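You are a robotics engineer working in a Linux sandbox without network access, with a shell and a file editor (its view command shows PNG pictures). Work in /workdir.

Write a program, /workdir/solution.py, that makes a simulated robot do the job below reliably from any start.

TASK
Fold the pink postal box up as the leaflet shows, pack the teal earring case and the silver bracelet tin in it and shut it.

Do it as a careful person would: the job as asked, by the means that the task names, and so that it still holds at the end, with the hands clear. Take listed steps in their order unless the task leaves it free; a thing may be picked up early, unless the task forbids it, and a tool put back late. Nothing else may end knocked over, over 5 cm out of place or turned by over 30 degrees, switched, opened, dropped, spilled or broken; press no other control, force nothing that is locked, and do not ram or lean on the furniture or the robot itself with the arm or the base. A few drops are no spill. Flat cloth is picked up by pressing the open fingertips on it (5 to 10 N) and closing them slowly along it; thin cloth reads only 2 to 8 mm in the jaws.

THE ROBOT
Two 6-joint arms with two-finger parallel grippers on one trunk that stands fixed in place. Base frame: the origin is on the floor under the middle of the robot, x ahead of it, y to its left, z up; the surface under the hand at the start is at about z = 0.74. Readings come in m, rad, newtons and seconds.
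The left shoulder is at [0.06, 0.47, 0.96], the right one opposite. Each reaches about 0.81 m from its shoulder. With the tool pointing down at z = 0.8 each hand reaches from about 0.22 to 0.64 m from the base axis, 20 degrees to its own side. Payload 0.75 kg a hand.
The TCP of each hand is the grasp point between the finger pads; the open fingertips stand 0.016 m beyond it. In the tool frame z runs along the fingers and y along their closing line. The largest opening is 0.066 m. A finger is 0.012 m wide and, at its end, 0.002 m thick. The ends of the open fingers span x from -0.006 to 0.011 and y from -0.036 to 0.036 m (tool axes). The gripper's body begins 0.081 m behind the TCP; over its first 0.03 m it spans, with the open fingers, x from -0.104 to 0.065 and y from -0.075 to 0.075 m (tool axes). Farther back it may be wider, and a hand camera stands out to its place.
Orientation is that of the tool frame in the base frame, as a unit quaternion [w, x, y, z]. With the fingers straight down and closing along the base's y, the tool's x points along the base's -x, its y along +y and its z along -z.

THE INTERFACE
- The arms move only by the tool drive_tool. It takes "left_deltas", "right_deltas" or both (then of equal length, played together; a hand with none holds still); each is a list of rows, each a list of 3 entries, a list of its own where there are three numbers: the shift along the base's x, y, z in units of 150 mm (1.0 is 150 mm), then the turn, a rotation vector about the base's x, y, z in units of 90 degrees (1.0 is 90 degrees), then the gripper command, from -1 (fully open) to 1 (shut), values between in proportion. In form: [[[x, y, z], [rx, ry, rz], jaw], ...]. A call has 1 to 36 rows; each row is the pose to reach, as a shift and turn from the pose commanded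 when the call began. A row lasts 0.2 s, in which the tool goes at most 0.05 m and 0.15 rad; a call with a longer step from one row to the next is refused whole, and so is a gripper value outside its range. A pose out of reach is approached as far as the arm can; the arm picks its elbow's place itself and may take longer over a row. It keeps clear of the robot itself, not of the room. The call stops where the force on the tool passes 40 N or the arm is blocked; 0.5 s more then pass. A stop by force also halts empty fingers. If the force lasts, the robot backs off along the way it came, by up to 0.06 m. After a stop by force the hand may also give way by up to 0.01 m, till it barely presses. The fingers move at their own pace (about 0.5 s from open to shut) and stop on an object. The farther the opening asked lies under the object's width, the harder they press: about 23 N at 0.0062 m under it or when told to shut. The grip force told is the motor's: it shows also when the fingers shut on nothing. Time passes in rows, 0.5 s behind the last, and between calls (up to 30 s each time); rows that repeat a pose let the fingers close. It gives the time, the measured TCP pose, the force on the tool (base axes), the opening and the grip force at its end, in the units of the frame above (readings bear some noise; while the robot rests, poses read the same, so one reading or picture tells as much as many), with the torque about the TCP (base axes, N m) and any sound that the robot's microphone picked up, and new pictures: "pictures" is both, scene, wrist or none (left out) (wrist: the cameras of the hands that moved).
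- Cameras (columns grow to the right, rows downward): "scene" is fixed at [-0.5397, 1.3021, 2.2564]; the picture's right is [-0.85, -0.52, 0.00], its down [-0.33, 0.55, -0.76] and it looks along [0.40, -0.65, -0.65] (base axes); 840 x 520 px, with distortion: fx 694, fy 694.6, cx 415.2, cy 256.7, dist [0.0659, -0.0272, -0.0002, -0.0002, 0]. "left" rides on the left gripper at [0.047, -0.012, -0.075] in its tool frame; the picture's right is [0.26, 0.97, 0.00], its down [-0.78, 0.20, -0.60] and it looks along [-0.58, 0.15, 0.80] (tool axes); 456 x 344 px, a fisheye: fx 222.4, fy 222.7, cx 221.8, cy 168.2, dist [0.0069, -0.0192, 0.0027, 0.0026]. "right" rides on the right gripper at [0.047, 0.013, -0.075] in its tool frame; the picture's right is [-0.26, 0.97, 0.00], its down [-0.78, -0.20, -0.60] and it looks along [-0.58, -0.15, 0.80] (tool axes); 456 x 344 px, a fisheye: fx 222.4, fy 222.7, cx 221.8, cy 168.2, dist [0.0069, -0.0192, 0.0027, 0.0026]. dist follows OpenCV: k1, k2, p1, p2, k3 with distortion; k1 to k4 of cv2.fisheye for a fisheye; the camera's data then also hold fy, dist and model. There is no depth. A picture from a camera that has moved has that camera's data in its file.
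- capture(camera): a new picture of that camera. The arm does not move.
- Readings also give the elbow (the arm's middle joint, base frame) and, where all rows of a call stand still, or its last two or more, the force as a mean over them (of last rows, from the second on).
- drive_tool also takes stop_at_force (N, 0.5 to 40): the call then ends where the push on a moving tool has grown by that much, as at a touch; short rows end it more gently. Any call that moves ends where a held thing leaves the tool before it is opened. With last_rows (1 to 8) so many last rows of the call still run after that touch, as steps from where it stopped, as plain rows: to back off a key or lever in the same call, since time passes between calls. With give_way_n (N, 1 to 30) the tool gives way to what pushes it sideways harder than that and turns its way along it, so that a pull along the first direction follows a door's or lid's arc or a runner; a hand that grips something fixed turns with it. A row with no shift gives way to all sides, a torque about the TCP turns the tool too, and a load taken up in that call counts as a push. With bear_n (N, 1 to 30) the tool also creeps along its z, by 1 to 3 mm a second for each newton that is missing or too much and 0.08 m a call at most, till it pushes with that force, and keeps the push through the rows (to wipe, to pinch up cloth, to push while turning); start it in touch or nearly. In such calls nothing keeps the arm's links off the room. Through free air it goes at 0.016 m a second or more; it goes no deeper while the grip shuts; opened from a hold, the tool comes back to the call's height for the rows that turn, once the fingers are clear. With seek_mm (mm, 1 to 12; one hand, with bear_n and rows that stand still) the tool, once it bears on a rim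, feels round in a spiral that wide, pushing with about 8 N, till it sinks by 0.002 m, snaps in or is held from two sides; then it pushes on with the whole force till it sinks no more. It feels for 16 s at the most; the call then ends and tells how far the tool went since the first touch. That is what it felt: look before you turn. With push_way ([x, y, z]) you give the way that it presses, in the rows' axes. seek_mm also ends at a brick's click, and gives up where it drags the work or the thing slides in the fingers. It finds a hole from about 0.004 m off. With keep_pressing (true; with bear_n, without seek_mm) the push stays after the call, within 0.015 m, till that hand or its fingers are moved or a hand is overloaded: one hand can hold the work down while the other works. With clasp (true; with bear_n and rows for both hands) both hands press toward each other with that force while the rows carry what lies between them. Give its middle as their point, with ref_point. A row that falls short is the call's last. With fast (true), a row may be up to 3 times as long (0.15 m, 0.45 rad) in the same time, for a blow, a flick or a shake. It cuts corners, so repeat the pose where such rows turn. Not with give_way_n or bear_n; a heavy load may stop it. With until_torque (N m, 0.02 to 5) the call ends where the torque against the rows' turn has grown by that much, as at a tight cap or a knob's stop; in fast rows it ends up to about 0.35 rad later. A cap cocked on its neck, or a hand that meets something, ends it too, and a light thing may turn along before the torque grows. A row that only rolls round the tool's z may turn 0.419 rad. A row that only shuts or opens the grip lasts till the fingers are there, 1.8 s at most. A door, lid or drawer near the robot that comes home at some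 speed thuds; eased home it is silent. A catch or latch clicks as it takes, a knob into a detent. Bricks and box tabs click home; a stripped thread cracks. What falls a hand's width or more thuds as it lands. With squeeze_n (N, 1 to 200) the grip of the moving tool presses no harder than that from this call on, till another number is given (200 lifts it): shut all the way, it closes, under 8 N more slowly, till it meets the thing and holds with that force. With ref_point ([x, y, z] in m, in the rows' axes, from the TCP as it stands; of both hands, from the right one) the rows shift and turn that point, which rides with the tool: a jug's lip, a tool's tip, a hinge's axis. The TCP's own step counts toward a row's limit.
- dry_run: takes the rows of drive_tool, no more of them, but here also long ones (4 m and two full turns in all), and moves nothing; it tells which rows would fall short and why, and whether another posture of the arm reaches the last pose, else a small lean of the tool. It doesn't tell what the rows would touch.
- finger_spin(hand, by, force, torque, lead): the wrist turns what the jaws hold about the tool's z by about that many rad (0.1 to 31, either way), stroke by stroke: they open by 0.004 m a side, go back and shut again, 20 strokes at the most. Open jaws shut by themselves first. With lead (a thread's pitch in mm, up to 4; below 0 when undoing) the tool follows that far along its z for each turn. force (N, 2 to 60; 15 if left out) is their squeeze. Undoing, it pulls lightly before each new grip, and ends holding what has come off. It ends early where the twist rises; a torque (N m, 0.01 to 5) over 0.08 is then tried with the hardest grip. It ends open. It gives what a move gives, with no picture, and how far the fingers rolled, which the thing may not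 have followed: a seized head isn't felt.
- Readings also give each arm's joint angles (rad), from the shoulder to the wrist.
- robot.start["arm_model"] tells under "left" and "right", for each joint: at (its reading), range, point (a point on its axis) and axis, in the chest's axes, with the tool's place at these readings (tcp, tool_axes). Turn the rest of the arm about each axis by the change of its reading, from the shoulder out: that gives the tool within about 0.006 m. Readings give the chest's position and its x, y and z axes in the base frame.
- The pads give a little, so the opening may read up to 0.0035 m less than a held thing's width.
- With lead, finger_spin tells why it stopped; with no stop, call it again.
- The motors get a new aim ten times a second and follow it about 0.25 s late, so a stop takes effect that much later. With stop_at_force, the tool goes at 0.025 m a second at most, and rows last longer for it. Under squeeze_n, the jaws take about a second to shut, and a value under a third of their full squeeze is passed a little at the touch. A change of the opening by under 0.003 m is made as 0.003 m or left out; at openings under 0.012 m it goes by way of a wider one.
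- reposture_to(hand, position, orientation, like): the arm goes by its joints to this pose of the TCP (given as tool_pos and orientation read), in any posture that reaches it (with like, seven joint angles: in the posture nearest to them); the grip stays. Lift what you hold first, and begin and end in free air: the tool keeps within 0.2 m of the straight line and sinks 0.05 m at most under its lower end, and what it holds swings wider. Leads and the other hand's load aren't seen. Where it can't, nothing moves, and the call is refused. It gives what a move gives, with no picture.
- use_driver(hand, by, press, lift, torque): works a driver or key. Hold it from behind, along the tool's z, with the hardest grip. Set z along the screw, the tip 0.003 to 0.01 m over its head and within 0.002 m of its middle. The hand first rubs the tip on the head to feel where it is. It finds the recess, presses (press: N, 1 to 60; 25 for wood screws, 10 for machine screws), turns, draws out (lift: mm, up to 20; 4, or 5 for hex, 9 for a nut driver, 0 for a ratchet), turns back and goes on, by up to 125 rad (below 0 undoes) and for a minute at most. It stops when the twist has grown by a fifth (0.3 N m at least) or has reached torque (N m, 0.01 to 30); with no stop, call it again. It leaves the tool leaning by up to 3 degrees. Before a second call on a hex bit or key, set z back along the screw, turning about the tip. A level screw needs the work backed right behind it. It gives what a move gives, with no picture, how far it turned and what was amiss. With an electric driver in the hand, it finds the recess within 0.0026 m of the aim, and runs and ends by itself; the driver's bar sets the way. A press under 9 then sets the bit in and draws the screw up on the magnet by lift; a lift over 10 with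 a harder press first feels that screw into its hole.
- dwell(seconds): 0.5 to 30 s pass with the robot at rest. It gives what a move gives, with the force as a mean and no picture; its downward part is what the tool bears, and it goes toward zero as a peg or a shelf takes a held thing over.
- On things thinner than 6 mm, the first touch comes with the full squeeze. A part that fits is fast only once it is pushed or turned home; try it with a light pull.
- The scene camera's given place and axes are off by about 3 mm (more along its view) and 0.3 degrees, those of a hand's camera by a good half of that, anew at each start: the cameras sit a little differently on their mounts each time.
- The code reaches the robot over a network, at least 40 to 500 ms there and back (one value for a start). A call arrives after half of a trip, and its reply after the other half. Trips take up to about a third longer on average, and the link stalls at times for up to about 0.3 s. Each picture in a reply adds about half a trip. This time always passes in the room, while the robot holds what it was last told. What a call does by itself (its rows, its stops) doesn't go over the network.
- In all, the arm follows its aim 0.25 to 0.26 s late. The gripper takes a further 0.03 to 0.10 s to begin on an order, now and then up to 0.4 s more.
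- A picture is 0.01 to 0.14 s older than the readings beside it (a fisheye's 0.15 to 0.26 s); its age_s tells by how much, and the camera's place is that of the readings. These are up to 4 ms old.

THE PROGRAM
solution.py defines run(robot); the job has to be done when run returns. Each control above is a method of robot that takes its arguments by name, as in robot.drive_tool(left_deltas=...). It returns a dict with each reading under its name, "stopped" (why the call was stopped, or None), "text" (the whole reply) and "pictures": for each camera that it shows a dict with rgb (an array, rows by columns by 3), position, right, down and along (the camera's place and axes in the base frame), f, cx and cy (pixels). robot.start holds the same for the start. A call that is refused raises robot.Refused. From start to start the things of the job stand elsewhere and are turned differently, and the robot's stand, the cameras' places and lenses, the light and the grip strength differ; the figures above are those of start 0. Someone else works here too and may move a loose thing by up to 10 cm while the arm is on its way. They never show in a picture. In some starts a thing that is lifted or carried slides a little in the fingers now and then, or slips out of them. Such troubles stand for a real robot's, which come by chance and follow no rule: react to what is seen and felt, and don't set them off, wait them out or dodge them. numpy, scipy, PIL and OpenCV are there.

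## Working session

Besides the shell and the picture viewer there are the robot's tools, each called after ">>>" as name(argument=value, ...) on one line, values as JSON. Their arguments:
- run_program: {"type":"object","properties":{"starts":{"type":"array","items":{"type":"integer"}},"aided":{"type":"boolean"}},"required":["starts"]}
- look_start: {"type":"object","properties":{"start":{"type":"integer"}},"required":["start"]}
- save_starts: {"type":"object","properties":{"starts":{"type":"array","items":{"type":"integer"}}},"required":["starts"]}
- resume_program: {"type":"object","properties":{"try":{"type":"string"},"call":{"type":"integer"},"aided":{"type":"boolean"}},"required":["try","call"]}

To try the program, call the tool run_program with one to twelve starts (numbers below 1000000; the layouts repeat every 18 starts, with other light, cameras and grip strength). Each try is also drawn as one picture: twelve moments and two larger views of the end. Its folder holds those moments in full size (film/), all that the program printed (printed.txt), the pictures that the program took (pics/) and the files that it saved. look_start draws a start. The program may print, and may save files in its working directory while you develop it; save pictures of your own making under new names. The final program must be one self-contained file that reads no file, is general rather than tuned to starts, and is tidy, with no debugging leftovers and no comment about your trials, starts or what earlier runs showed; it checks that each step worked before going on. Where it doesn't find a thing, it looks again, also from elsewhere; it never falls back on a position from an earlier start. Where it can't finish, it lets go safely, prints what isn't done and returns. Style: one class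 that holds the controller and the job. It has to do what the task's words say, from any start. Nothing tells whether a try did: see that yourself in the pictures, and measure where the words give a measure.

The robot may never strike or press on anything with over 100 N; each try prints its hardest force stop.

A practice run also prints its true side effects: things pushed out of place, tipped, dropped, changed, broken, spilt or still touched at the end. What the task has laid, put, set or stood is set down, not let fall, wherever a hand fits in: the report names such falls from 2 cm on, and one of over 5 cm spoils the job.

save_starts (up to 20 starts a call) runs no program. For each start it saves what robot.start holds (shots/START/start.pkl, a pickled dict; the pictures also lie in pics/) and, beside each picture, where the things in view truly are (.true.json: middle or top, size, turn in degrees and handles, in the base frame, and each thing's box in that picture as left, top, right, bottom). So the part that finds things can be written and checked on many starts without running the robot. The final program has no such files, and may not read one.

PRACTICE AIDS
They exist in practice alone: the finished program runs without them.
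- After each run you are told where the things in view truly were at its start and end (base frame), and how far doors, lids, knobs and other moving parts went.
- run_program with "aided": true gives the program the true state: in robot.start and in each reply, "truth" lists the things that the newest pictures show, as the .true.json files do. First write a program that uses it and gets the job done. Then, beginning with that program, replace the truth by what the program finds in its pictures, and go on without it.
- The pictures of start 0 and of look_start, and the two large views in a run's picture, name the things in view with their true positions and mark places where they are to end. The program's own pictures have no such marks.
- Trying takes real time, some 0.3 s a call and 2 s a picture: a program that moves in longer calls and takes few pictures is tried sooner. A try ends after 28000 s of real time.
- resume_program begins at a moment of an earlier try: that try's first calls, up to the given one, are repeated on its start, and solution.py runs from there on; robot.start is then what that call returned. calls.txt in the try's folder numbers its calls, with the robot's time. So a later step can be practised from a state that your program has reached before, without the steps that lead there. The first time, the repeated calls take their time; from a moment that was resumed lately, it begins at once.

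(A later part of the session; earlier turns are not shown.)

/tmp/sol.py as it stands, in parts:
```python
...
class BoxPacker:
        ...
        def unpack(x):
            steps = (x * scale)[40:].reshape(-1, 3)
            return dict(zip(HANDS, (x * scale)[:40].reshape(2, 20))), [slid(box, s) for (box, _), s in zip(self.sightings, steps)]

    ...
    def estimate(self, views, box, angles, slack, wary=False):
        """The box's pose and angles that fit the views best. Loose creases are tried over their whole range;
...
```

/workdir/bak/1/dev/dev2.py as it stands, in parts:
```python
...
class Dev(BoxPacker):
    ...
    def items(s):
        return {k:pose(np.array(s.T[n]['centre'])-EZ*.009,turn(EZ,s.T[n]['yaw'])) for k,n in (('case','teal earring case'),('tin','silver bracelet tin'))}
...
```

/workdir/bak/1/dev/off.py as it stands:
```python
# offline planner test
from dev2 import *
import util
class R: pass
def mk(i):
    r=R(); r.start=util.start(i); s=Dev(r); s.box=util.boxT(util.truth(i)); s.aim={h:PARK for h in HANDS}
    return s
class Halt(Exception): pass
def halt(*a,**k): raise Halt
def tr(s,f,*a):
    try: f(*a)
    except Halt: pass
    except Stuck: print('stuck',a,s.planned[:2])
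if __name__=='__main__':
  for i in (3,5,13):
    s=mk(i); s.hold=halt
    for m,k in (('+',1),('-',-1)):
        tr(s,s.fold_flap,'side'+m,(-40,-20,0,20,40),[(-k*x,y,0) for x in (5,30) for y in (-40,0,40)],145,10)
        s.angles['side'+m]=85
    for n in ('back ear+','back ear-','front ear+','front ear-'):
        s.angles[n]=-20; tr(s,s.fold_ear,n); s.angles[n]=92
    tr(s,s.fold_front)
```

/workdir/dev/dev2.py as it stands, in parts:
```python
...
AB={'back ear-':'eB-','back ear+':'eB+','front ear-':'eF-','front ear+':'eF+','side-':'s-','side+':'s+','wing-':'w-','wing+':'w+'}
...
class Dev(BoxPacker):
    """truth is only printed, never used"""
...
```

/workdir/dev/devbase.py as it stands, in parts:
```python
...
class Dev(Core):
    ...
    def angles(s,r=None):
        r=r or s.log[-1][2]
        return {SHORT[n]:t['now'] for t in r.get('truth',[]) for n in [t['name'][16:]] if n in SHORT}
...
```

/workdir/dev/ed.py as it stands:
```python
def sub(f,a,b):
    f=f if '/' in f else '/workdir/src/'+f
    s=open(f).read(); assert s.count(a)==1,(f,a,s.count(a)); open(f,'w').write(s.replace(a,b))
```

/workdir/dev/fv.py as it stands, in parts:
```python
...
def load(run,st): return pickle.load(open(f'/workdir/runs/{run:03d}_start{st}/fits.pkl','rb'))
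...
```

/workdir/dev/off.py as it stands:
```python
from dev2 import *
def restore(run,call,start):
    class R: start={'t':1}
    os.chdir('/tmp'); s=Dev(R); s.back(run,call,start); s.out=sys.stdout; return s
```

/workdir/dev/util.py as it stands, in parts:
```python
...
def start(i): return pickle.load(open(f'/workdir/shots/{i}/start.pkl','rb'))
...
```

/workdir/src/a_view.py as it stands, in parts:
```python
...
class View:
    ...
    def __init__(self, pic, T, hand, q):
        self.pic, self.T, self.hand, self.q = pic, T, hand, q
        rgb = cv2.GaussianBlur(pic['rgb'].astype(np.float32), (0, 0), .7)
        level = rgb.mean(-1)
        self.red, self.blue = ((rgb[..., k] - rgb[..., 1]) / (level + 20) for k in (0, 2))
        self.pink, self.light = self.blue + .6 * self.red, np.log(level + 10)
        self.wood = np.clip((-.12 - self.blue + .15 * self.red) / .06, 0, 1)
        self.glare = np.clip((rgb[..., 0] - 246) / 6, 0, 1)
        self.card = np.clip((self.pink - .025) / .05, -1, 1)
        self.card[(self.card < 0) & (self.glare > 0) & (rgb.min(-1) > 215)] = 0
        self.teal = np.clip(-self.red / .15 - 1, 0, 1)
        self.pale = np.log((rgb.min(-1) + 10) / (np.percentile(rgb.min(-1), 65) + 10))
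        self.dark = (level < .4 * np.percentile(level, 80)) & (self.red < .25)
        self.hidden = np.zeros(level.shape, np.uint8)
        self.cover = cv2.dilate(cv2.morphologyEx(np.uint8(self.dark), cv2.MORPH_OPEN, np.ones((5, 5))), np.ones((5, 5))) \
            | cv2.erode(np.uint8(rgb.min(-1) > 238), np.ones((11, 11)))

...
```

```bash
cd /workdir; cat src/e_pack.py src/e_shut.py src/f_job.py src/z_run.py
```

```text
    # ---------------------------------------------------------------- packing

    def ground(self, P):
        """Height of what lies under points: the box's floor, the pad or the desk."""
        on = [(np.abs(apply(inv(T), P))[..., :2] < half).all(-1)
              for T, half in ((self.box, (.085, .06)), (self.pad, np.divide(PAD[:2], 2)))]
        return TABLE + np.select(on, (CARD, PAD[2]), 0)

    def locate(self, name, view, span):
        """Take an item's pose from a view, if it shows there."""
        (yaws, looks), T = ITEMS[name], self.items.get(name, self.pad)
        for reach, cell in ((span, .002), (.014, .0008)):
            top = self.ground(T[:3, 3]) + ITEM_HEIGHT
            T, contrast = match([view], [(quality, top, pieces) for quality, pieces in looks], T[:2, 3], reach,
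                                np.radians(yaws), cell, .004)
        self.note('locate', name, view, T, contrast)
        if contrast > .35:
            self.items[name] = raised(T, self.ground(T[:3, 3]) - TABLE)
            self.blocks[name] = self.items[name], -np.r_[ITEM_WIDTH, ITEM_WIDTH, 0] / 2, np.r_[ITEM_WIDTH / 2, ITEM_WIDTH / 2, ITEM_HEIGHT]
        return contrast > .35

    def find(self, name):
        """Look for an item where it was last, then round that place from farther off."""
        last = self.items.get(name, self.pad)[:3, 3]
        for distance, offset in [(.22, 0), (.32, 0)] + [(.28, reach * way) for reach in (.09, .2) for way in CIRCLE[::6]]:
            spots = self.viewpoints(apply(inv(self.box), last + offset), (distance,))
            slant = np.linalg.norm(apply(self.box @ spots.paths[:, 0], self.mount['left'][:3, 3])[:, :2] - (last + offset)[:2], axis=1)
            plan = self.choose(self.box, spots._replace(costs=spots.costs + (3 * slant / distance) ** 2))
            if plan.cost < 12:
                self.travel(plan.hand, self.box @ spots.paths[plan.path, 0], OPEN, pictures='wrist')
                view = self.view(plan.hand)
                if {other: self.locate(other, view, .3) for other in ITEMS if other not in self.packed}[name]:
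                    return
        raise Stuck(f'the {name} is not to be seen')

    def handling(self, places, grips, costs, touching):
        """Task of coming down with each of the grips on each of the places (item poses in the box frame)."""
        T = (places[:, None] @ grips).reshape(-1, 4, 4)
        return self.task(np.stack([raised(T, .07), T], 1), costs.ravel(), np.full(2, OPEN), [{}, {}], touching)

    def pack(self, name):
        """Set an item down on the box's floor. One that is gripped more aslant than the box allows
        comes down on an edge and turns flat between the fingers."""
        self.blocks.pop('pad', None)
        self.find(name)
        if self.stowed(name):
            return
        del self.blocks[name]
        lean, ramp = np.array(list(product(range(-50, 51, 10), (0, -7, 7)))).T
        grips = by_tip(EZ * (3 + np.abs(ramp[:, None]) / 2) * MM, turn(EX, ramp) @ DOWN @ turn(EY, lean))
        turns = pose(R=turn(EZ, np.arange(0, 360, 90 if len(ITEMS[name][0]) > 1 else 15)))
        slant = (lean / 50) ** 2 + (ramp / 5) ** 2
        take = self.handling(inv(self.box) @ self.items[name] @ turns, grips, np.zeros((len(turns), len(grips))), .02)
        h = self.choose(self.box, take).hand
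        effort = np.full((len(turns), len(grips)), 99.)
        order, cost = self.ranked(h, self.box, take)
        effort.flat[take.picks[order]] = cost
        change = effort.min(0) + ((lean[:, None] - lean) / 17) ** 2 + 99 * (ramp[:, None] != ramp)
        taken = [T[0, 3] for T in self.packed.values()]
        places = np.array([pose((x, .003, CARD), turn(EZ, yaw)) for yaw in (0, 180)
                           for x in ([np.clip(-np.sign(taken[0]) * .072 + taken[0], -.046, .046)] if taken else (-.036, .036))])
        put = self.handling(places, grips, np.tile(change.min(1) + slant, (len(places), 1)), .02)
        put = put._replace(hands=[h], costs=put.costs - put.costs.min())
        path = self.arrange(put).path
        j = put.picks[path] % len(grips)
        k = change[j].argmin()
        self.note('pack', h, lean[k], lean[j], ramp[k], effort.min(0)[k])
        if effort[:, k].min() > 12:
            raise Stuck(f'the {name} is out of reach')
        self.park(OTHER[h])
        self.take(h, name, turns[effort[:, k].argmin()] @ grips[k])
        self.travel(h, self.box @ raised(put.paths[path, 1], .11), pictures='wrist')
        self.look(h)
        self.set_down(h, self.box @ put.paths[path, 1], grips[j], abs(lean[k] - lean[j]))
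        self.find(name)
        self.stowed(name)

    def stowed(self, name):
        """Count an item as packed if it was seen to lie on the box's floor, clear of the wings' way."""
        T = inv(self.box) @ self.items[name]
        if (np.abs(T[:2, 3] - (0, .004)) < (.054, .03)).all():
            self.packed[name] = T
            del self.blocks[name]
        return name in self.packed

    def take(self, h, name, grip):
        """Look at an item from just above it, grip it and lift it."""
        before = self.items[name]
        self.travel(h, raised(before @ grip, .07), OPEN, pictures='wrist')
        seen = self.locate(name, self.view(h), .05)
        self.blocks.pop(name, None)
        off = gap(self.items[name], before)
        off[5] = (off[5] + np.pi / 4) % (np.pi / 2) - np.pi / 4
        if not seen or np.linalg.norm(off[:2]) > .02 or abs(off[5]) > .25:
            raise Stuck(f'the {name} is not where it was')
        T = shifted(before, off) @ grip
        self.move(h, raised(T, .025))
        self.settle(h)
        self.move(h, T, .04)
        self.settle(h, 2 * MM, 1)
        self.move(h, T, .3, 0., rest=5)
        self.show('grip', h)
        if abs(self.now[h + '_grip_width'] - ITEM_WIDTH) > .008:
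            raise Stuck(f'the {name} is not in the fingers')
        self.load = Load(h, name, T, grip)
        self.move(h, raised(T, .04))

    def set_down(self, h, T, grip, tilt=0):
        """Lower the load to the hand pose T, press it flat and let it go."""
        self.move(h, raised(T, .012 + ITEM_WIDTH * np.sin(np.radians(tilt)) / 2))
        self.settle(h)
        if self.now[h + '_grip_width'] < ITEM_WIDTH - .012:
            raise Stuck(f'the {self.load.name} has slipped out')
        self.move(h, T, .02, push=(0, 0, -3 - tilt / 6), rest=4)
        self.show('down', h)
        self.items[self.load.name], self.load = T @ inv(grip), None
        self.move(h, T, .3, self.now[h + '_grip_width'] + .008, rest=4)
        self.show('free', h)
        self.move(h, raised(T, .11))

    def put_back(self):
        """Set what a hand still holds down where it was taken; what has fallen is sought under the hand."""
        h, name, source, grip = self.load
        if self.now[h + '_grip_width'] > ITEM_WIDTH - .012:
            self.move(h, raised(self.tool(h), .03), width=0.)
            self.travel(h, raised(source, .05))
            self.set_down(h, source, grip)
        else:
            self.items[name], self.load = slid(self.tool(h) @ inv(grip)), None
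            self.move(h, raised(self.tool(h), .08), width=OPEN)

    # ---------------------------------------------------------------- shutting

    def touch(self, stroke, name, s, ramp, width=0., force=0., **angles):
        """Way with a fingertip on a panel's outer face, s mm from its crease, when the box has these angles."""
        F = inv(stroke.frame) @ panel_frames({**self.angles, **angles})[name]
        out, _, up = apply(F, np.array([s, 0, -1.5 if width else -3]) * MM) / MM
        return stroke.at(out, up, ramp, width, force * F[:3:2, 2], -1)

    def press_on(self, ways, speed=.06):
        """Each hand goes to its way against a spring, and beyond it by nearly as much as it is held back now."""
        tracks = {}
        for h, (T, width, push) in ways.items():
            held = np.clip(.85 * (self.true_pose(h, self.aim[h]) - self.tool(h))[:3, 3], -.018, .018)
            steps = self.line(h, [(pose(held) @ self.box @ T, width, self.box[:3, :3] @ push)], speed)
            tracks[h] = steps + steps[-1:] * 2
        self.play(tracks)
        self.note('lack', *[h[0] + fmt((T - inv(self.box) @ self.tool(h))[:3, 3] / MM) for h, (T, *_) in ways.items()])
        self.show('push', h)

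    def shut(self):
        """One hand pushes the lid over and backs the box; the other tucks the flap in and presses the lid home."""
        pusher = Stroke(CREASES['back'], (-15, 0, 15), (0,), range(-30, 31, 10))
        tucker = Stroke(CREASES['front'], (-15, 0, 15), (0, -8, 8))
        on_lid, on_flap, tucker.width = partial(self.touch, pusher, 'lid'), partial(self.touch, tucker, 'flap'), 0.

        def cup(lid):
            """One finger on the lid and the other behind the upright back wall."""
            span = (50 * np.cos(np.radians(lid)) + 10, 50 * np.sin(np.radians(lid)) + 1.5)
            return on_lid(50, np.degrees(np.arctan2(*span)), np.hypot(*span), 4, back=90, lid=lid)

        back, lid, flap = (self.angles[name] for name in ('back', 'lid', 'flap'))
        states = [{'back': max(b, back), 'lid': min(max(l, lid), 50)} for b, l in ((45, 0), (60, 2), (75, 4), (88, 20))]

        def over():
            under = on_lid(110, 55, 20, back=back - 12)
            return [(under[0] @ pose(-.06 * EZ), *under[1:]), under, on_lid(92, 55, 20, back=back - 8)] + [
                on_lid(*way, **state) for way, state in zip(((80, 55, 20), (60, 55, 30, 1), (52, 58, 45, 2), (50, 60, 56, 4)), states)]

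        half, home = {'back': 90, 'lid': 54}, {'back': 90, 'lid': 70, 'flap': 106}
        push = self.stroke_task(pusher, over() + [cup(54), cup(70)], [{}] * 3 + states + [half, home], .1)
        tuck = self.stroke_task(tucker, [tucker.at(3, 50, 50), on_flap(44, 35, **half, flap=flap - 12), on_flap(36, 35, **home)],
                                [half, half, home, {'back': 90, 'lid': 38}], .03)
        plan = self.arrange(push, tuck._replace(coupling=((pusher.grid[push.picks, :1] + tucker.grid[tuck.picks, 0]) / 10) ** 2))
        h, g = plan.hand, OTHER[plan.hand]
        pusher.pick, tucker.pick = push.picks[plan.path], tuck.picks[plan.others[0]]
        self.note('shut', h, pusher.grid[pusher.pick], tucker.grid[tucker.pick])

        self.travel(g, self.box @ tucker.at(45, 110, 30)[0], OPEN, pictures='wrist')
        self.look(g)
        self.run_stroke(g, [tucker.at(20, 50, 50), tucker.at(4, 50, 50)], .1)
        self.settle(g, 2 * MM)
        self.push[g] = self.box[:3, 1] / 2
        self.travel(h, self.box @ over()[0][0], .02)
        self.loose.update(back=(60, 90), lid=(20, 65), flap=(40, 60))
        self.run_stroke(h, over()[1:4], rest=0)
        for way in over()[4:] + [cup(a) for a in (29, 38, 46, 54, 54)]:
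            self.press_on({g: tucker.at(1.5, 50, 50), h: way})
        self.angles.update(back=89., lid=52.)
        self.run_stroke(g, [tucker.at(20, 50, 50)], .015, 0)
        self.show('free', h)
        self.run_stroke(g, [tucker.at(60, 60, 45), tucker.at(90, 130, 30)], .1, 0)
        for bent in (107, 111, 115):
            self.inspect(.006, [g])
            if self.angles['back'] < 80 or self.angles['lid'] < 33:
                raise Stuck('the lid does not come over')
            if self.angles['lid'] < 61:
                self.travel(g, self.box @ raised(on_flap(44, 35)[0], .04), 0.)
                self.run_stroke(g, [on_flap(44, 35, flap=self.angles['flap'] - 12)])
                self.settle(g)
                for r, force, a in ((44, 1, 62), (42, 2, 85), (38, 3, bent)):
                    self.press_on({g: on_flap(r, 35, 0, force, flap=a)}, .04)
            else:
                self.travel(g, self.box @ tucker.at(40, 90, 35)[0], 0.)
                self.run_stroke(g, [tucker.at(10, 72, 35), on_flap(36, 35, 0, 3, flap=bent)], .04)
            self.loose.update(back=(85, 90), lid=(62, 78), flap=(55, 105))
            for lid in [a for a in (46, 52, 57, 62, 68, 73) if a > self.angles['lid']]:
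                self.press_on({h: cup(lid), g: on_flap(min(38, 168 - 2 * lid), 35, 0, 3, lid=lid, flap=bent)})
            self.angles.update(lid=72., flap=100.)
            self.run_stroke(g, [tucker.at(30, 85, 35), tucker.at(70, 130, 30)], .08, 0)
            self.inspect(.006, [g])
            if self.angles['flap'] > 75 and self.bent('back', 'lid') > 153:
                break
            self.loose.update(back=(85, 90), lid=(40, 65), flap=(55, 75))
            self.press_on({h: cup(52)}, .04)
        else:
            raise Stuck('the flap does not go in')
        self.loose.update(back=(85, 90), lid=(55, 95), flap=(40, 100))
        self.travel(g, self.box @ tucker.at(-22, 135, 30)[0], 0.)
        self.run_stroke(g, [tucker.at(-22, 95, 30)], rest=0)
        self.run_stroke(g, [tucker.at(-22, 62, 30, push=(0, -3)), tucker.at(-22, 53, 30, push=(0, -6))], .03, 12)
        self.angles.update(lid=92., flap=86.)
        self.show('down', g)
        self.run_stroke(h, [on_lid(55, 40, 60, back=70, lid=60), on_lid(100, 40, 60, back=55, lid=55)], .08, 0)
        self.run_stroke(g, [tucker.at(-22, 70, 30), tucker.at(-10, 130, 30)], .05, 0)

    def press_lid(self):
        """Press home a lid whose flap is in."""
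        stroke = Stroke(CREASES['front'], (-15, 0, 15), (10, 25, -5))
        task = self.stroke_task(stroke, [stroke.at(-22, up, width=0) for up in (110, 55)], [{}, {'lid': 90}], .03)
        plan = self.arrange(task)
        h, stroke.pick, stroke.width = plan.hand, task.picks[plan.path], 0.
        self.travel(h, self.box @ stroke.at(-22, 135)[0], 0.)
        self.loose.update(back=(60, 90), lid=(55, 95))
        self.run_stroke(h, [stroke.at(-22, 95), stroke.at(-22, 62, push=(0, -3)), stroke.at(-22, 53, push=(0, -8))], .03, 12)
        self.run_stroke(h, [stroke.at(-22, 70), stroke.at(-22, 130)], .05, 0)
        self.angles.update(lid=92., flap=86.)

    # ---------------------------------------------------------------- the job

    def recover(self):
        """After a stop: draw both hands back from the card and from each other, and make their commands known again."""
        with suppress(Stuck):
            self.sync({h: self.ik(h, self.reading(h)) for h in HANDS})
        for h in filter(self.held.get, HANDS):
            self.move(h, self.tool(h), push=-12 * EZ)
        for h in sorted(HANDS, key=self.held.get):
            T, self.held[h] = self.tool(h), False
            if self.load and self.load.hand == h:
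                self.put_back()
            elif T[2, 3] < TABLE + .2:
                width = min(self.now[h + '_grip_width'] * 1.5 + .012, OPEN)
                self.follow(h, [(U, width, np.zeros(3)) for U in (T, T, raised(T @ pose(-.04 * EZ), .01), raised(T @ pose(-.06 * EZ), .06))])
            else:
                self.move(h, pose(.03 * unit((self.shoulder[h] - T[:3, 3]) * [1, 1, 0])) @ T)
        self.sync(dict(self.aim))

    def attempt(self, what, action):
        """Whether an action ran to its end; if not, the hands are free again."""
        try:
            action()
            return True
        except Stuck as trouble:
            print(f'{what}: {trouble}')
        for h in HANDS:
            self.mishaps[h].append(inv(self.box) @ self.tool(h))
        for _ in range(3):
            try:
                self.recover()
                return False
            except Stuck as trouble:
                print(f'drawing back: {trouble}')
        raise Stuck('the hands do not come free')

    def achieve(self, what, done, action, tries=5):
        """Do a step, and do it again until it is seen to have worked."""
        self.mishaps = {h: [] for h in HANDS}
        for _ in range(tries):
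            if done():
                return
            self.note('step', what)
            self.former = dict(self.angles)
            self.attempt(what, action)
            if not any(self.attempt('looking at the box', self.inspect) for _ in range(3)):
                raise Stuck('the box cannot be made out')
        if not done():
            raise Stuck(f'{what} did not work')

    def steps(self):
        """The leaflet's steps: what is to be done, the test of it, and the action."""
        def reaches(least, *names):
            return lambda: self.bent(*names) >= least

        far = sorted(((1, '+'), (-1, '-')), key=lambda side: -side[0] * self.box[0, 0])
        for k, mark in far:
            spots = [(-k * x, y, 0) for x in (5, 30, 55) for y in (-40, -20, 0, 20, 40)]
            yield 'raising a side', reaches(84.5, 'side' + mark), \
                partial(self.fold_flap, 'side' + mark, (-40, -20, 0, 20, 40), spots, 89, 153)
        for (_, mark), (ear, least, goal, first) in product(far[::-1], (('back ear', 82, 90, 163), ('front ear', 78, 85, 155))):
            yield 'turning an ear in', reaches(least, ear + mark), partial(self.fold_ear, ear + mark, goal, first)
        yield 'lifting the inner wall', reaches(11, 'front', 'top', 'inner'), self.lift_inner
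        rolled = reaches(255, 'front', 'top', 'inner')
        yield 'locking the inner wall', lambda: bool(self.locked), lambda: self.pinch_front() if rolled() else self.roll_front()
        for k, mark in far:
            spots = [(-k * x, y, 0) for x in (-10, 20, 50) for y in (140, 160, 180, 200, 220)]
            yield 'raising a wing', reaches(88, 'wing' + mark), partial(self.fold_flap, 'wing' + mark, [20 * k], spots, 95, 167)
        spots = [(x, y, 0) for x in (-30, 0, 30) for y in (135, 150, 165)]
        yield 'raising the flap', reaches(42, 'flap'), partial(self.fold_flap, 'flap', (-30, -15, 0, 15, 30), spots, 52, 104)
        yield 'raising the back wall', reaches(15, 'back'), self.raise_back
        for name in ITEMS:
            yield 'packing the ' + name, partial(self.packed.__contains__, name), partial(self.pack, name)
        yield 'shutting the lid', reaches(174, 'back', 'lid'), lambda: self.press_lid() if reaches(160, 'back', 'lid')() else self.shut()

    def work(self):
        undone = [('finding the blank',), ('folding, packing and shutting the box',)]
        try:
            if not any(self.attempt('finding the blank', self.survey) for _ in range(3)):
                raise Stuck('the blank is not found')
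            undone = list(self.steps())
            while undone:
                self.achieve(*undone[0])
                del undone[0]
            print('The box is folded, packed and shut.')
        except Stuck as trouble:
            print(f'Given up: {trouble}. Not done:', ', '.join(step[0] for step in undone))
        for clear in [self.recover] * bool(undone) + [partial(self.park, h) for h in HANDS]:
            try:
                clear()
            except Stuck as trouble:
                print(f'drawing back: {trouble}')


def run(robot):
    BoxPacker(robot).work()
```

```bash
cd /workdir; cat dev/ev.py dev/fv.py dev/it.py; cat s.sh d.sh e.sh; cat dev/dev2.py | head -120
```

```text
# ev.py run start... : refit the looks/inspects of a run with the present code
from off import *
class R: start={'t':1}
run=int(sys.argv[1]); lim=float(os.environ.get('LIM',.6))
for st in sys.argv[2:]:
    fits=pickle.load(open(f'/workdir/runs/{run:03d}_start{st}/fits.pkl','rb')); os.chdir('/tmp'); s=Dev(R); rows=[]
    for f in fits:
        if f['what'] not in('look','inspect') or f['tpose'] is None: continue
        V=[Dev.unpack(v) for v in f['views']]; s.box,s.angles,s.loose,s.tpose=f['box'],f['angles'],f['loose'],f['tpose']; s.locked=ROLLED if f['angles']['inner']>89 else {}
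        o=Fit(**f['fit']); n=s.estimate(V,s.box,s.angles,.004 if f['what']=='look' else .008)
        B=lambda x: V[0].T@inv(x.cameras[0])@x.box if f['what']=='look' else x.box
        rows.append((o.share,n.share,np.linalg.norm(gap(B(o),B(n))[:2])*1e3))
        if min(o.share,n.share)<lim or rows[-1][2]>2: print(st,f['what'],f['n'],f'old {o.share:.2f} {o.count} {s.perr(B(o))}  new {n.share:.2f} {n.count} {s.perr(B(n))}')
    print(st,'mean',np.mean(rows,0))
# fv.py run,start,call ... : pictures of fits with the model's edges (green: found, red: not)
from off import *
import util
def load(run,st): return pickle.load(open(f'/workdir/runs/{run:03d}_start{st}/fits.pkl','rb'))
def draw(v,box,angles,T,label,k=1.4):
    im=v.pic['rgb'].copy(); im[v.cover>0]=(im[v.cover>0]*.6+[0,0,50]).astype(np.uint8); im=cv2.resize(im,None,fx=k,fy=k,interpolation=cv2.INTER_CUBIC)
    i,P,uv,nrm,ends=v.edges(box_frames(box,angles),T)
    if len(uv):
        off,st=v.steps(uv,nrm,ends,2); hit=st[:,np.abs(off)<=1.5].max(1)>.35
        for u,hh,e in zip(uv,hit,ends): cv2.circle(im,tuple(np.int32(((u+.5)*k-.5)*8).tolist()),12 if e else 6,(0,255,0) if hh else (255,0,0) if e else (0,0,255),-1,cv2.LINE_AA,3)
    cv2.putText(im,label,(4,16),0,.55,(255,255,0),1,cv2.LINE_AA); return im
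if __name__=='__main__':
    ims=[]
    for a in sys.argv[1:]:
        run,st,n=map(int,a.split(','))
        for f in load(run,st):
            if f['n']==n and f['what'] in('look','inspect'):
                for v,T in zip(f['views'],f['fit']['cameras']): ims.append(draw(Dev.unpack(v),f['fit']['box'],f['fit']['angles'],T,f"{st} #{n} {f['fit']['share']:.2f}"))
    util.sheet('viz',ims,cols=2 if len(ims)<5 else 3,scale=1 if len(ims)<5 else .8)
from off import *
import re
for f in sorted(sum([glob.glob(f'/workdir/runs/{int(r):03d}_start*') for r in sys.argv[1:]],[])):
    st=pickle.load(open(f+'/states.pkl','rb')); ks=sorted(k for k in st if k!='lens'); S=pickle.loads(st[ks[-1]]); D=open(f+'/detail.txt').read().splitlines()
    if not S.get('packed'): continue
    sh=[int(re.search(r'#(\d+)',l)[1]) for l in D if l.startswith('== shut')]
    if not sh: continue
    S0=pickle.loads(st[sh[0]]); tr=[apply(inv(S0['tpose']),S0['T'][n]['centre'])[:2]*1e3 for n in('teal earring case','silver bracelet tin')]
    print(f[14:],*[f'{fmt(T[:2,3]*1e3)}({fmt(t)})' for T,t in zip(S['packed'].values(),tr)],[' '.join(l.split()[2:5]) for l in D if l.startswith('pack ')],'w',round(S0['tang']['wing-']),round(S0['tang']['wing+']),*re.findall(r'(?:back|lid)=\S+',[l for l in D if 'inspect' in l][-1]))
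#!/bin/bash
for d in runs/$(printf %03d $1)_start*; do f=$d/detail.txt; echo "${d##*start}: $(grep '^==' $f | awk '{printf "%s ", substr($2,1,2) substr($4,1,2)}' | tr ' ' '\n' | uniq -c | awk '{printf "%s%s ",$2,$1}')| plans $(grep '^plan' $f | awk '$3>3{printf "%s ", $3}')| slides $(grep -c '^slide' $f) | $(grep END $f)"; done
#!/bin/bash
# d.sh RUN [START] : detail of a run
d=$(ls -d /workdir/runs/$(printf %03d $1)_start${2:-*} | head -1); cut -c1-${W:-175} $d/detail.txt; tail -n 6 $d/printed.txt | cut -c1-200
#!/bin/bash
# e.sh RUN START FROMPATTERN [N lines]
./d.sh $1 $2 | grep -v "sight\|^wary\|^edge" | sed 's/top=90(8.)! inner=\(89\|90\)(9.)!//' | sed -n "/$3/,\$p" | head -${4:-60} | cut -c1-${W:-150}
import sys, pickle, os, glob, time, copy
SRC=''.join(open(f).read() for f in sorted(glob.glob('/workdir/src/[a-y]_*.py')))
_p=f'/tmp/_all_{os.getpid()}.py'; open(_p,'w').write(SRC)
exec(compile(SRC,_p,'exec'))
sys.path.insert(0,'/workdir/dev')
np.set_printoptions(suppress=True,precision=3,linewidth=200)
TN={'back wall':'back','front wall':'front','left side':'side-','right side':'side+','wall top':'top','inner wall':'inner','left back ear':'back ear-','right back ear':'back ear+','left front ear':'front ear-','right front ear':'front ear+','lid':'lid','lid flap':'flap','left lid wing':'wing-','right lid wing':'wing+'}
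AB={'back ear-':'eB-','back ear+':'eB+','front ear-':'eF-','front ear+':'eF+','side-':'s-','side+':'s+','wing-':'w-','wing+':'w+'}
def flat_pose(x,y,yaw): return pose((x,y,TABLE),rot(EZ*yaw))
def fmt(v,n=0): return ','.join(f'{x:.{n}f}' for x in v)
class Dev(BoxPacker):
    """truth is only printed, never used"""
    quiet=True; tpose=None; stepno=0
    def __init__(s,robot):
        s.log=[('start',{},robot.start,None)]; s.ncall=0; s.states={}; s.fits=[]; s.shown={}; s.t0=time.time()
        if robot.start.get('t',1)==0: super().__init__(robot)
        else: s.robot=robot; s.now=robot.start
        s.T={}; s.tang={}; s.upd(robot.start); s.out=open('detail.txt','w')
    def p(s,*a): print(*a,file=s.out,flush=True)
    def upd(s,r):
        if r.get('truth'):
            s.seen={}
            for t in r['truth']:
                n=t['name'].replace('pink postal box','').strip(); s.T[n]=t
                if n in TN: s.tang[TN[n]]=t['now']; s.seen[TN[n]]=t
            if len(s.seen)>=3: s.tpose=s.fitbox()
    def titems(s):
        return {k:pose(np.array(s.T[n]['centre'])-EZ*.009,turn(EZ,s.T[n]['yaw'])) for k,n in (('case','teal earring case'),('tin','silver bracelet tin'))}
    def fitbox(s):
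        F=panel_frames(s.tang); A=np.array([F[n][:3,3] for n in s.seen]); B=np.array([t['pivot'] for t in s.seen.values()])
        a,b=A.mean(0),B.mean(0); A=A-a; B=B-b
        yaw=np.arctan2((A[:,0]*B[:,1]-A[:,1]*B[:,0]).sum(),(A[:,:2]*B[:,:2]).sum())
        p=b-rot(EZ*yaw)@a
        return flat_pose(p[0],p[1],yaw)
    def call(s,name,**k):
        r=super().call(name,**k); s.ncall+=1; s.upd(r)
        for l in r.get('text','').split('\n'):
            if l and "stops so far" not in l and not l.startswith(('left_','right_','chest','t:','left joints','right joints')) and name!='capture': s.p('   >>',s.ncall,l[:150])
        s.log.append((name,{},{k:v for k,v in r.items() if k not in('pictures','truth')},dict(cmd=dict(s.cmd),tool={h:s.tool(h) for h in HANDS},box=s.box,tpose=s.tpose,tang=dict(s.tang),angles=dict(s.angles),n=s.ncall)))
        return r
    def save(s):
        s.states[s.ncall]=pickle.dumps({k:v for k,v in s.__dict__.items() if k not in('robot','log','states','sightings','lens','out','fits','t0')})
    def back(s,run,call,start=None):
        f=glob.glob(f'/workdir/runs/{run:03d}_start'+('*' if start is None else str(start)))[0]
        st=pickle.load(open(f+'/states.pkl','rb')); s.__dict__.update(pickle.loads(st[call])); s.now={k:v for k,v in s.now.items() if k!='pictures'}
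        s.lens={h:s.unpack(v) for h,v in st['lens'].items()}; s.sightings=[]; s.__dict__.setdefault('packed',{}); s.bounds=np.maximum(s.limits[:, 0] + .02, [-9, -9, BEND + .3, -9, .15, -9]), s.limits[:, 1] - .02; s.__dict__.setdefault('mishaps',{h:[] for h in HANDS}); s.__dict__.setdefault('former',dict(s.angles)); s.__dict__.setdefault('locked',{n:89.6 for n in LINKS if n.startswith(('front','top','inner','side')) and s.clicks>1}); s.angles.update(s.locked)
        for v in s.lens.values(): v.cover=v.hidden
    def auto(s,*cands):
        t=s.now['t']
        for run,start,call in cands:
            st=pickle.load(open(glob.glob(f'/workdir/runs/{run:03d}_start{start}')[0]+'/states.pkl','rb'))
            if abs(pickle.loads(st[call])['now']['t']-t)<1.5 and np.allclose(pickle.loads(st[call])['now']['left_tool_pos'],s.now['left_tool_pos'],atol=2e-3): return s.back(run,call,start)
        raise Exception(f'no state at t={t}')
    @staticmethod
    def pack_view(v): return (v.pic,v.T,v.hand,v.q,v.hidden)
    @staticmethod
    def unpack(p):
        v=View(*p[:4]); v.hidden=p[4]; v.cover|=v.hidden; return v
    def dump(s):
        for e in s.log[1:]: e[2].pop('pictures',None); e[2].pop('truth',None)
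        s.states['lens']={h:s.pack_view(v) for h,v in s.lens.items()}
        pickle.dump((s.log,s.mount),open('log.pkl','wb')); pickle.dump(s.states,open('states.pkl','wb')); pickle.dump(s.fits,open('fits.pkl','wb'))
    def perr(s,B):
        if s.tpose is None: return ''
        d=gap(inv(s.tpose)@B,np.eye(4)); return f'{fmt(d[:3]*1e3)},{np.degrees(d[5]):.1f}'
    def note(s,what,*a):
        n=f'#{s.ncall}'
        if what=='step': s.save(); s.p(f'== {a[0]} {n} t={s.now["t"]:.0f} real={time.time()-s.t0:.0f}')
        elif what=='plan': s.p(f'plan {a[0].hand} {a[0].cost:.1f} at {fmt(s.box[:2,3],2)},{np.degrees(heading(s.box))%360:.0f}')
        elif what=='stroke': s.p(f'  stroke {fmt(a[0])} hold {fmt(apply(a[1],EZ*TIP)[:2]*1e3)} z {fmt(a[1][:3,2],1)}')
        elif what=='slide': s.p(f'slide {n} {a[0].hand} {a[0].cost:.1f} by {fmt(a[1][:2],2)},{np.degrees(a[1][2]):.0f}')
        elif what=='route':
            if a[0]>1.5: s.p(f'  route {n} cost {a[0]:.1f}')
        elif what=='sight': s.p(f'  sight {a[0].hand[0]} {a[1].share:.2f} {a[1].count}'); s.fits.append(dict(what=what,n=s.ncall,views=[s.pack_view(a[0])],fit=a[1]._asdict(),tpose=s.tpose,tang=dict(s.tang)))
        elif what=='still': s.p('still',np.array(a[0])*1e3,''.join(a[1]))
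        elif what=='calib': s.p(f'calib {n} rms {np.sqrt(np.mean(a[0]**2)):.2f} box {s.perr(s.box)}',*[h[0]+' '+fmt(np.degrees(s.calib[h][:6]),1) for h in HANDS])
        elif what=='marks': s.p(f'pad {fmt(a[0][:2,3],3)} {a[1]:.2f} leaflet {fmt(a[2][:2,3],3)},{np.degrees(heading(a[2])):.0f} {a[3]:.2f}')
        elif what in('look','inspect'):
            V,f=a; B=V[0].T@inv(f.cameras[0])@f.box if what=='look' else f.box
            ang=' '.join(f'{AB.get(k,k)}={v:.0f}'+(f'({s.tang[k]:.0f})' if k in s.tang else '')+('!' if abs(v-s.tang.get(k,v))>4 else '') for k,v in f.angles.items() if k in s.loose or what=='inspect' and abs(v-s.tang.get(k,v))>2.5)
            s.p(f'  {what} {n} {V[0].hand[0] if what=="look" else ""} sh {f.share:.2f} n {f.count} err {s.perr(B)} {ang}')
            s.fits.append(dict(what=what,n=s.ncall,views=[s.pack_view(v) for v in V],fit=f._asdict(),tpose=s.tpose,tang=dict(s.tang),box=s.box,angles=dict(s.angles),loose=dict(s.loose)))
        elif what=='locate':
            t=s.T.get({'earring case':'teal earring case','bracelet tin':'silver bracelet tin'}[a[0]])
            s.p(f'  locate {n} {a[0][-4:]} {a[3]:.2f} at {fmt(a[2][:2,3],3)}',f"err {fmt((a[2][:2,3]-t['centre'][:2])*1e3)},{(np.degrees(heading(a[2]))-t['yaw']+45)%90-45:.0f}" if t else '')
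            s.fits.append(dict(what=what,n=s.ncall,name=a[0],views=[s.pack_view(a[1])],T=a[2],contrast=a[3],truth=t))
        else: s.p(what,n,*a)
    def recover(s):
        import traceback; s.p('RECOVER',s.ncall,sys.exc_info()[1],[x.name for x in traceback.extract_tb(sys.exc_info()[2])[1:]]); super().recover()
    def show(s,label,h=None,y=0,cam=None):
        if s.quiet is True or s.quiet and label not in s.quiet or s.tpose is None: return
        for c in (cam or h or 'scene').split(): s.call('capture',camera=c)
        b=s.T.get('',{})
        txt=f"    {label:6s}#{s.ncall} box {s.perr(s.box)}"+(f" t{b['tilt']}" if b.get('tilt') else '')+' '+' '.join(f'{AB.get(k,k)}={v:.0f}' for k,v in s.tang.items() if abs(v-s.shown.get(k,0))>.8)
        s.shown.update({k:v for k,v in s.tang.items() if abs(v-s.shown.get(k,0))>.8})
        if h:
            T=inv(s.tpose)@s.tool(h); x=(4.5-5.5*np.tanh(8*T[2,0]))*MM
            txt+=f" | {h[0]} {fmt(apply(T,[x,y,TIP])*1000,1)} F {fmt(s.box[:3,:3].T@s.now[h+'_contact_force'])} w{s.now[h+'_grip_width']*1000:.0f}"
        s.p(txt)
    def work(s):
        super().work(); s.save(); s.p('END',s.ncall,'t',s.now['t'],'real',round(time.time()-s.t0))
    def go(s,first=0,last=99,tries=5):
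        for k,step in enumerate(s.steps()):
            if first<=k<=last: s.stepno=k; s.achieve(*step,tries=tries)
        s.save(); s.p('END',s.ncall,'t',s.now['t'],'real',round(time.time()-s.t0))
def main(robot,f):
    s=Dev(robot)
    try: f(s)
    except Stuck as e:
        import traceback; s.p('STUCK',s.ncall,e,[(x.name,x.lineno) for x in traceback.extract_tb(e.__traceback__)[2:]]); print('STUCK',e)
    finally: s.dump()
```

```bash
cd /workdir; cat > /tmp/x.py <<'E'
from ed import sub
sub('a_view.py',"""        self.glare = np.clip((rgb[..., 0] - 246) / 6, 0, 1)
        self.card = np.clip((self.pink - .025) / .05, -1, 1)
        self.card[(self.card < 0) & (self.glare > 0) & (rgb.min(-1) > 215)] = 0
""","""        full = rgb / np.maximum(np.percentile(rgb, 99.5, (0, 1)), 160)       # 1 where a colour is blown out
        self.glare = np.clip((full[..., 0] - .87) / .04, 0, 1)
        self.card = np.clip((self.pink - .025) / .05, -1, 1)
        self.card[(self.card < 0) & (self.glare > 0) & (self.blue > -.11)] = 0
""")
sub('a_view.py',"""cv2.erode(np.uint8(rgb.min(-1) > 238), np.ones((11, 11)))""","""cv2.erode(np.uint8((full.min(-1) > .93) & (np.abs(self.red) < .08)), np.ones((11, 11)))""")
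E
PYTHONPATH=dev python3 /tmp/x.py; cd dev; python3 ev.py 90 26 27 30 2>&1 | cut -c1-130 | tail -60
```

```text
26 look 122 old 0.09 15 1,2,-0,-0.6  new 0.43 32 1,5,-0,-0.7
26 look 138 old 0.14 12 2,4,-0,-0.9  new 0.53 29 2,5,-0,-1.0
26 look 222 old 0.55 95 1,3,0,-1.1  new 0.69 108 2,4,-1,-0.7
26 look 264 old 0.63 103 1,4,1,-0.5  new 0.56 105 1,4,1,-0.7
26 look 293 old 0.38 119 3,3,-0,-0.7  new 0.42 127 3,3,-0,-1.0
26 look 310 old 0.68 99 0,4,1,-0.4  new 0.46 85 -0,5,1,-0.5
26 inspect 332 old 0.63 346 3,4,0,-0.5  new 0.53 304 2,5,0,-0.9
26 look 339 old 0.45 130 3,3,-1,-0.9  new 0.45 132 3,3,-1,-0.9
26 look 355 old 0.59 92 0,5,1,-0.9  new 0.49 92 0,5,1,-1.1
26 look 377 old 0.56 110 1,4,1,-0.6  new 0.56 110 1,4,1,-0.6
26 look 380 old 0.43 123 3,4,-1,-1.4  new 0.43 128 4,4,-1,-1.2
26 look 396 old 0.51 99 1,5,1,-1.2  new 0.46 100 1,5,0,-1.3
26 inspect 417 old 0.67 375 3,4,0,-1.0  new 0.48 313 2,4,0,-1.1
26 look 419 old 0.57 133 4,5,-0,-1.0  new 0.57 127 3,5,-0,-0.9
26 look 422 old 0.32 127 3,3,-1,-0.7  new 0.33 127 3,3,-1,-0.8
26 look 438 old 0.53 95 1,5,1,-1.1  new 0.47 92 1,5,1,-1.1
26 inspect 459 old 0.77 298 3,4,0,-0.7  new 0.57 332 2,3,0,-0.9
26 mean [0.71  0.722 0.325]
27 mean [0.82  0.833 0.103]
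30 look 175 old 0.44 63 9,3,0,-0.7  new 0.44 63 9,3,0,-0.7
30 look 480 old 0.51 68 -6,-2,1,0.8  new 0.51 68 -6,-2,1,0.8
30 mean [0.818 0.816 0.171]
```

```bash
cd /workdir/dev; python3 fv.py 90,26,122 90,26,238 90,26,417 90,26,222; ls -la ../pics/viz.png
```

```text
-rw-r--r-- 1 agent agent 1560017 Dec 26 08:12 ../pics/viz.png
```

View /workdir/pics/viz.png

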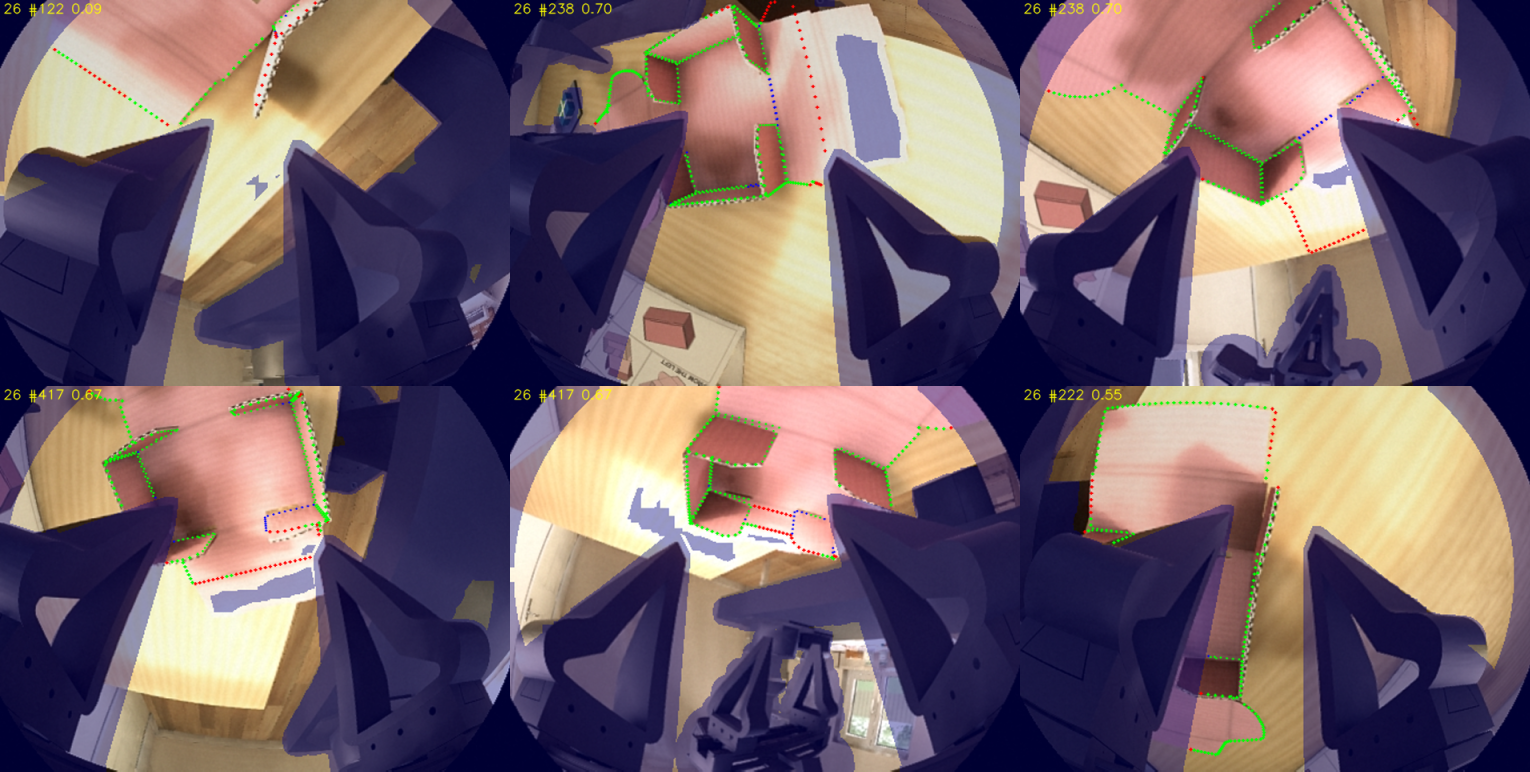

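```bash
cd /workdir/dev; cat > ew.py <<'E'
# ew.py run start... : refit the inspects of a run in wary mode, and show angles that are off the truth
from off import *
class R: start={'t':1}
run=int(sys.argv[1]); upto=int(os.environ.get('UPTO',9999))
for st in sys.argv[2:]:
    fits=pickle.load(open(f'/workdir/runs/{run:03d}_start{st}/fits.pkl','rb')); os.chdir('/tmp'); s=Dev(R); rows=[]
    for f in fits:
        if f['what']!='inspect' or f['tpose'] is None or f['n']>upto: continue
        V=[Dev.unpack(v) for v in f['views']]; s.box,s.angles,s.loose,s.tpose=f['box'],f['angles'],f['loose'],f['tpose']; s.locked=ROLLED if f['angles']['inner']>89 else {}
        o=Fit(**f['fit']); n=s.estimate(V,s.box,s.angles,.008,True)
        bad=lambda x:' '.join(f'{AB.get(k,k)}={v:.0f}({f["tang"][k]:.0f})' for k,v in x.angles.items() if k in f['tang'] and abs(v-f['tang'][k])>6 and k not in('top','inner'))
        rows.append((o.share,n.share))
        if bad(o) or bad(n) or min(o.share,n.share)<.68: print(st,f['n'],f'old {o.share:.2f} {bad(o)} | new {n.share:.2f} {bad(n)}')
    print(st,'mean',np.mean(rows,0))
E
UPTO=260 python3 ew.py 90 26 & python3 ew.py 90 33; wait
```

```text
26 238 old 0.70 front=52(0) | new 0.82 
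26 mean [0.837 0.875]
33 488 old 0.77 lid=90(78) | new 0.78 lid=65(78)
33 526 old 0.88 flap=98(92) w+=104(120) | new 0.88 flap=98(92) w+=104(120)
33 mean [0.857 0.86 ]
```

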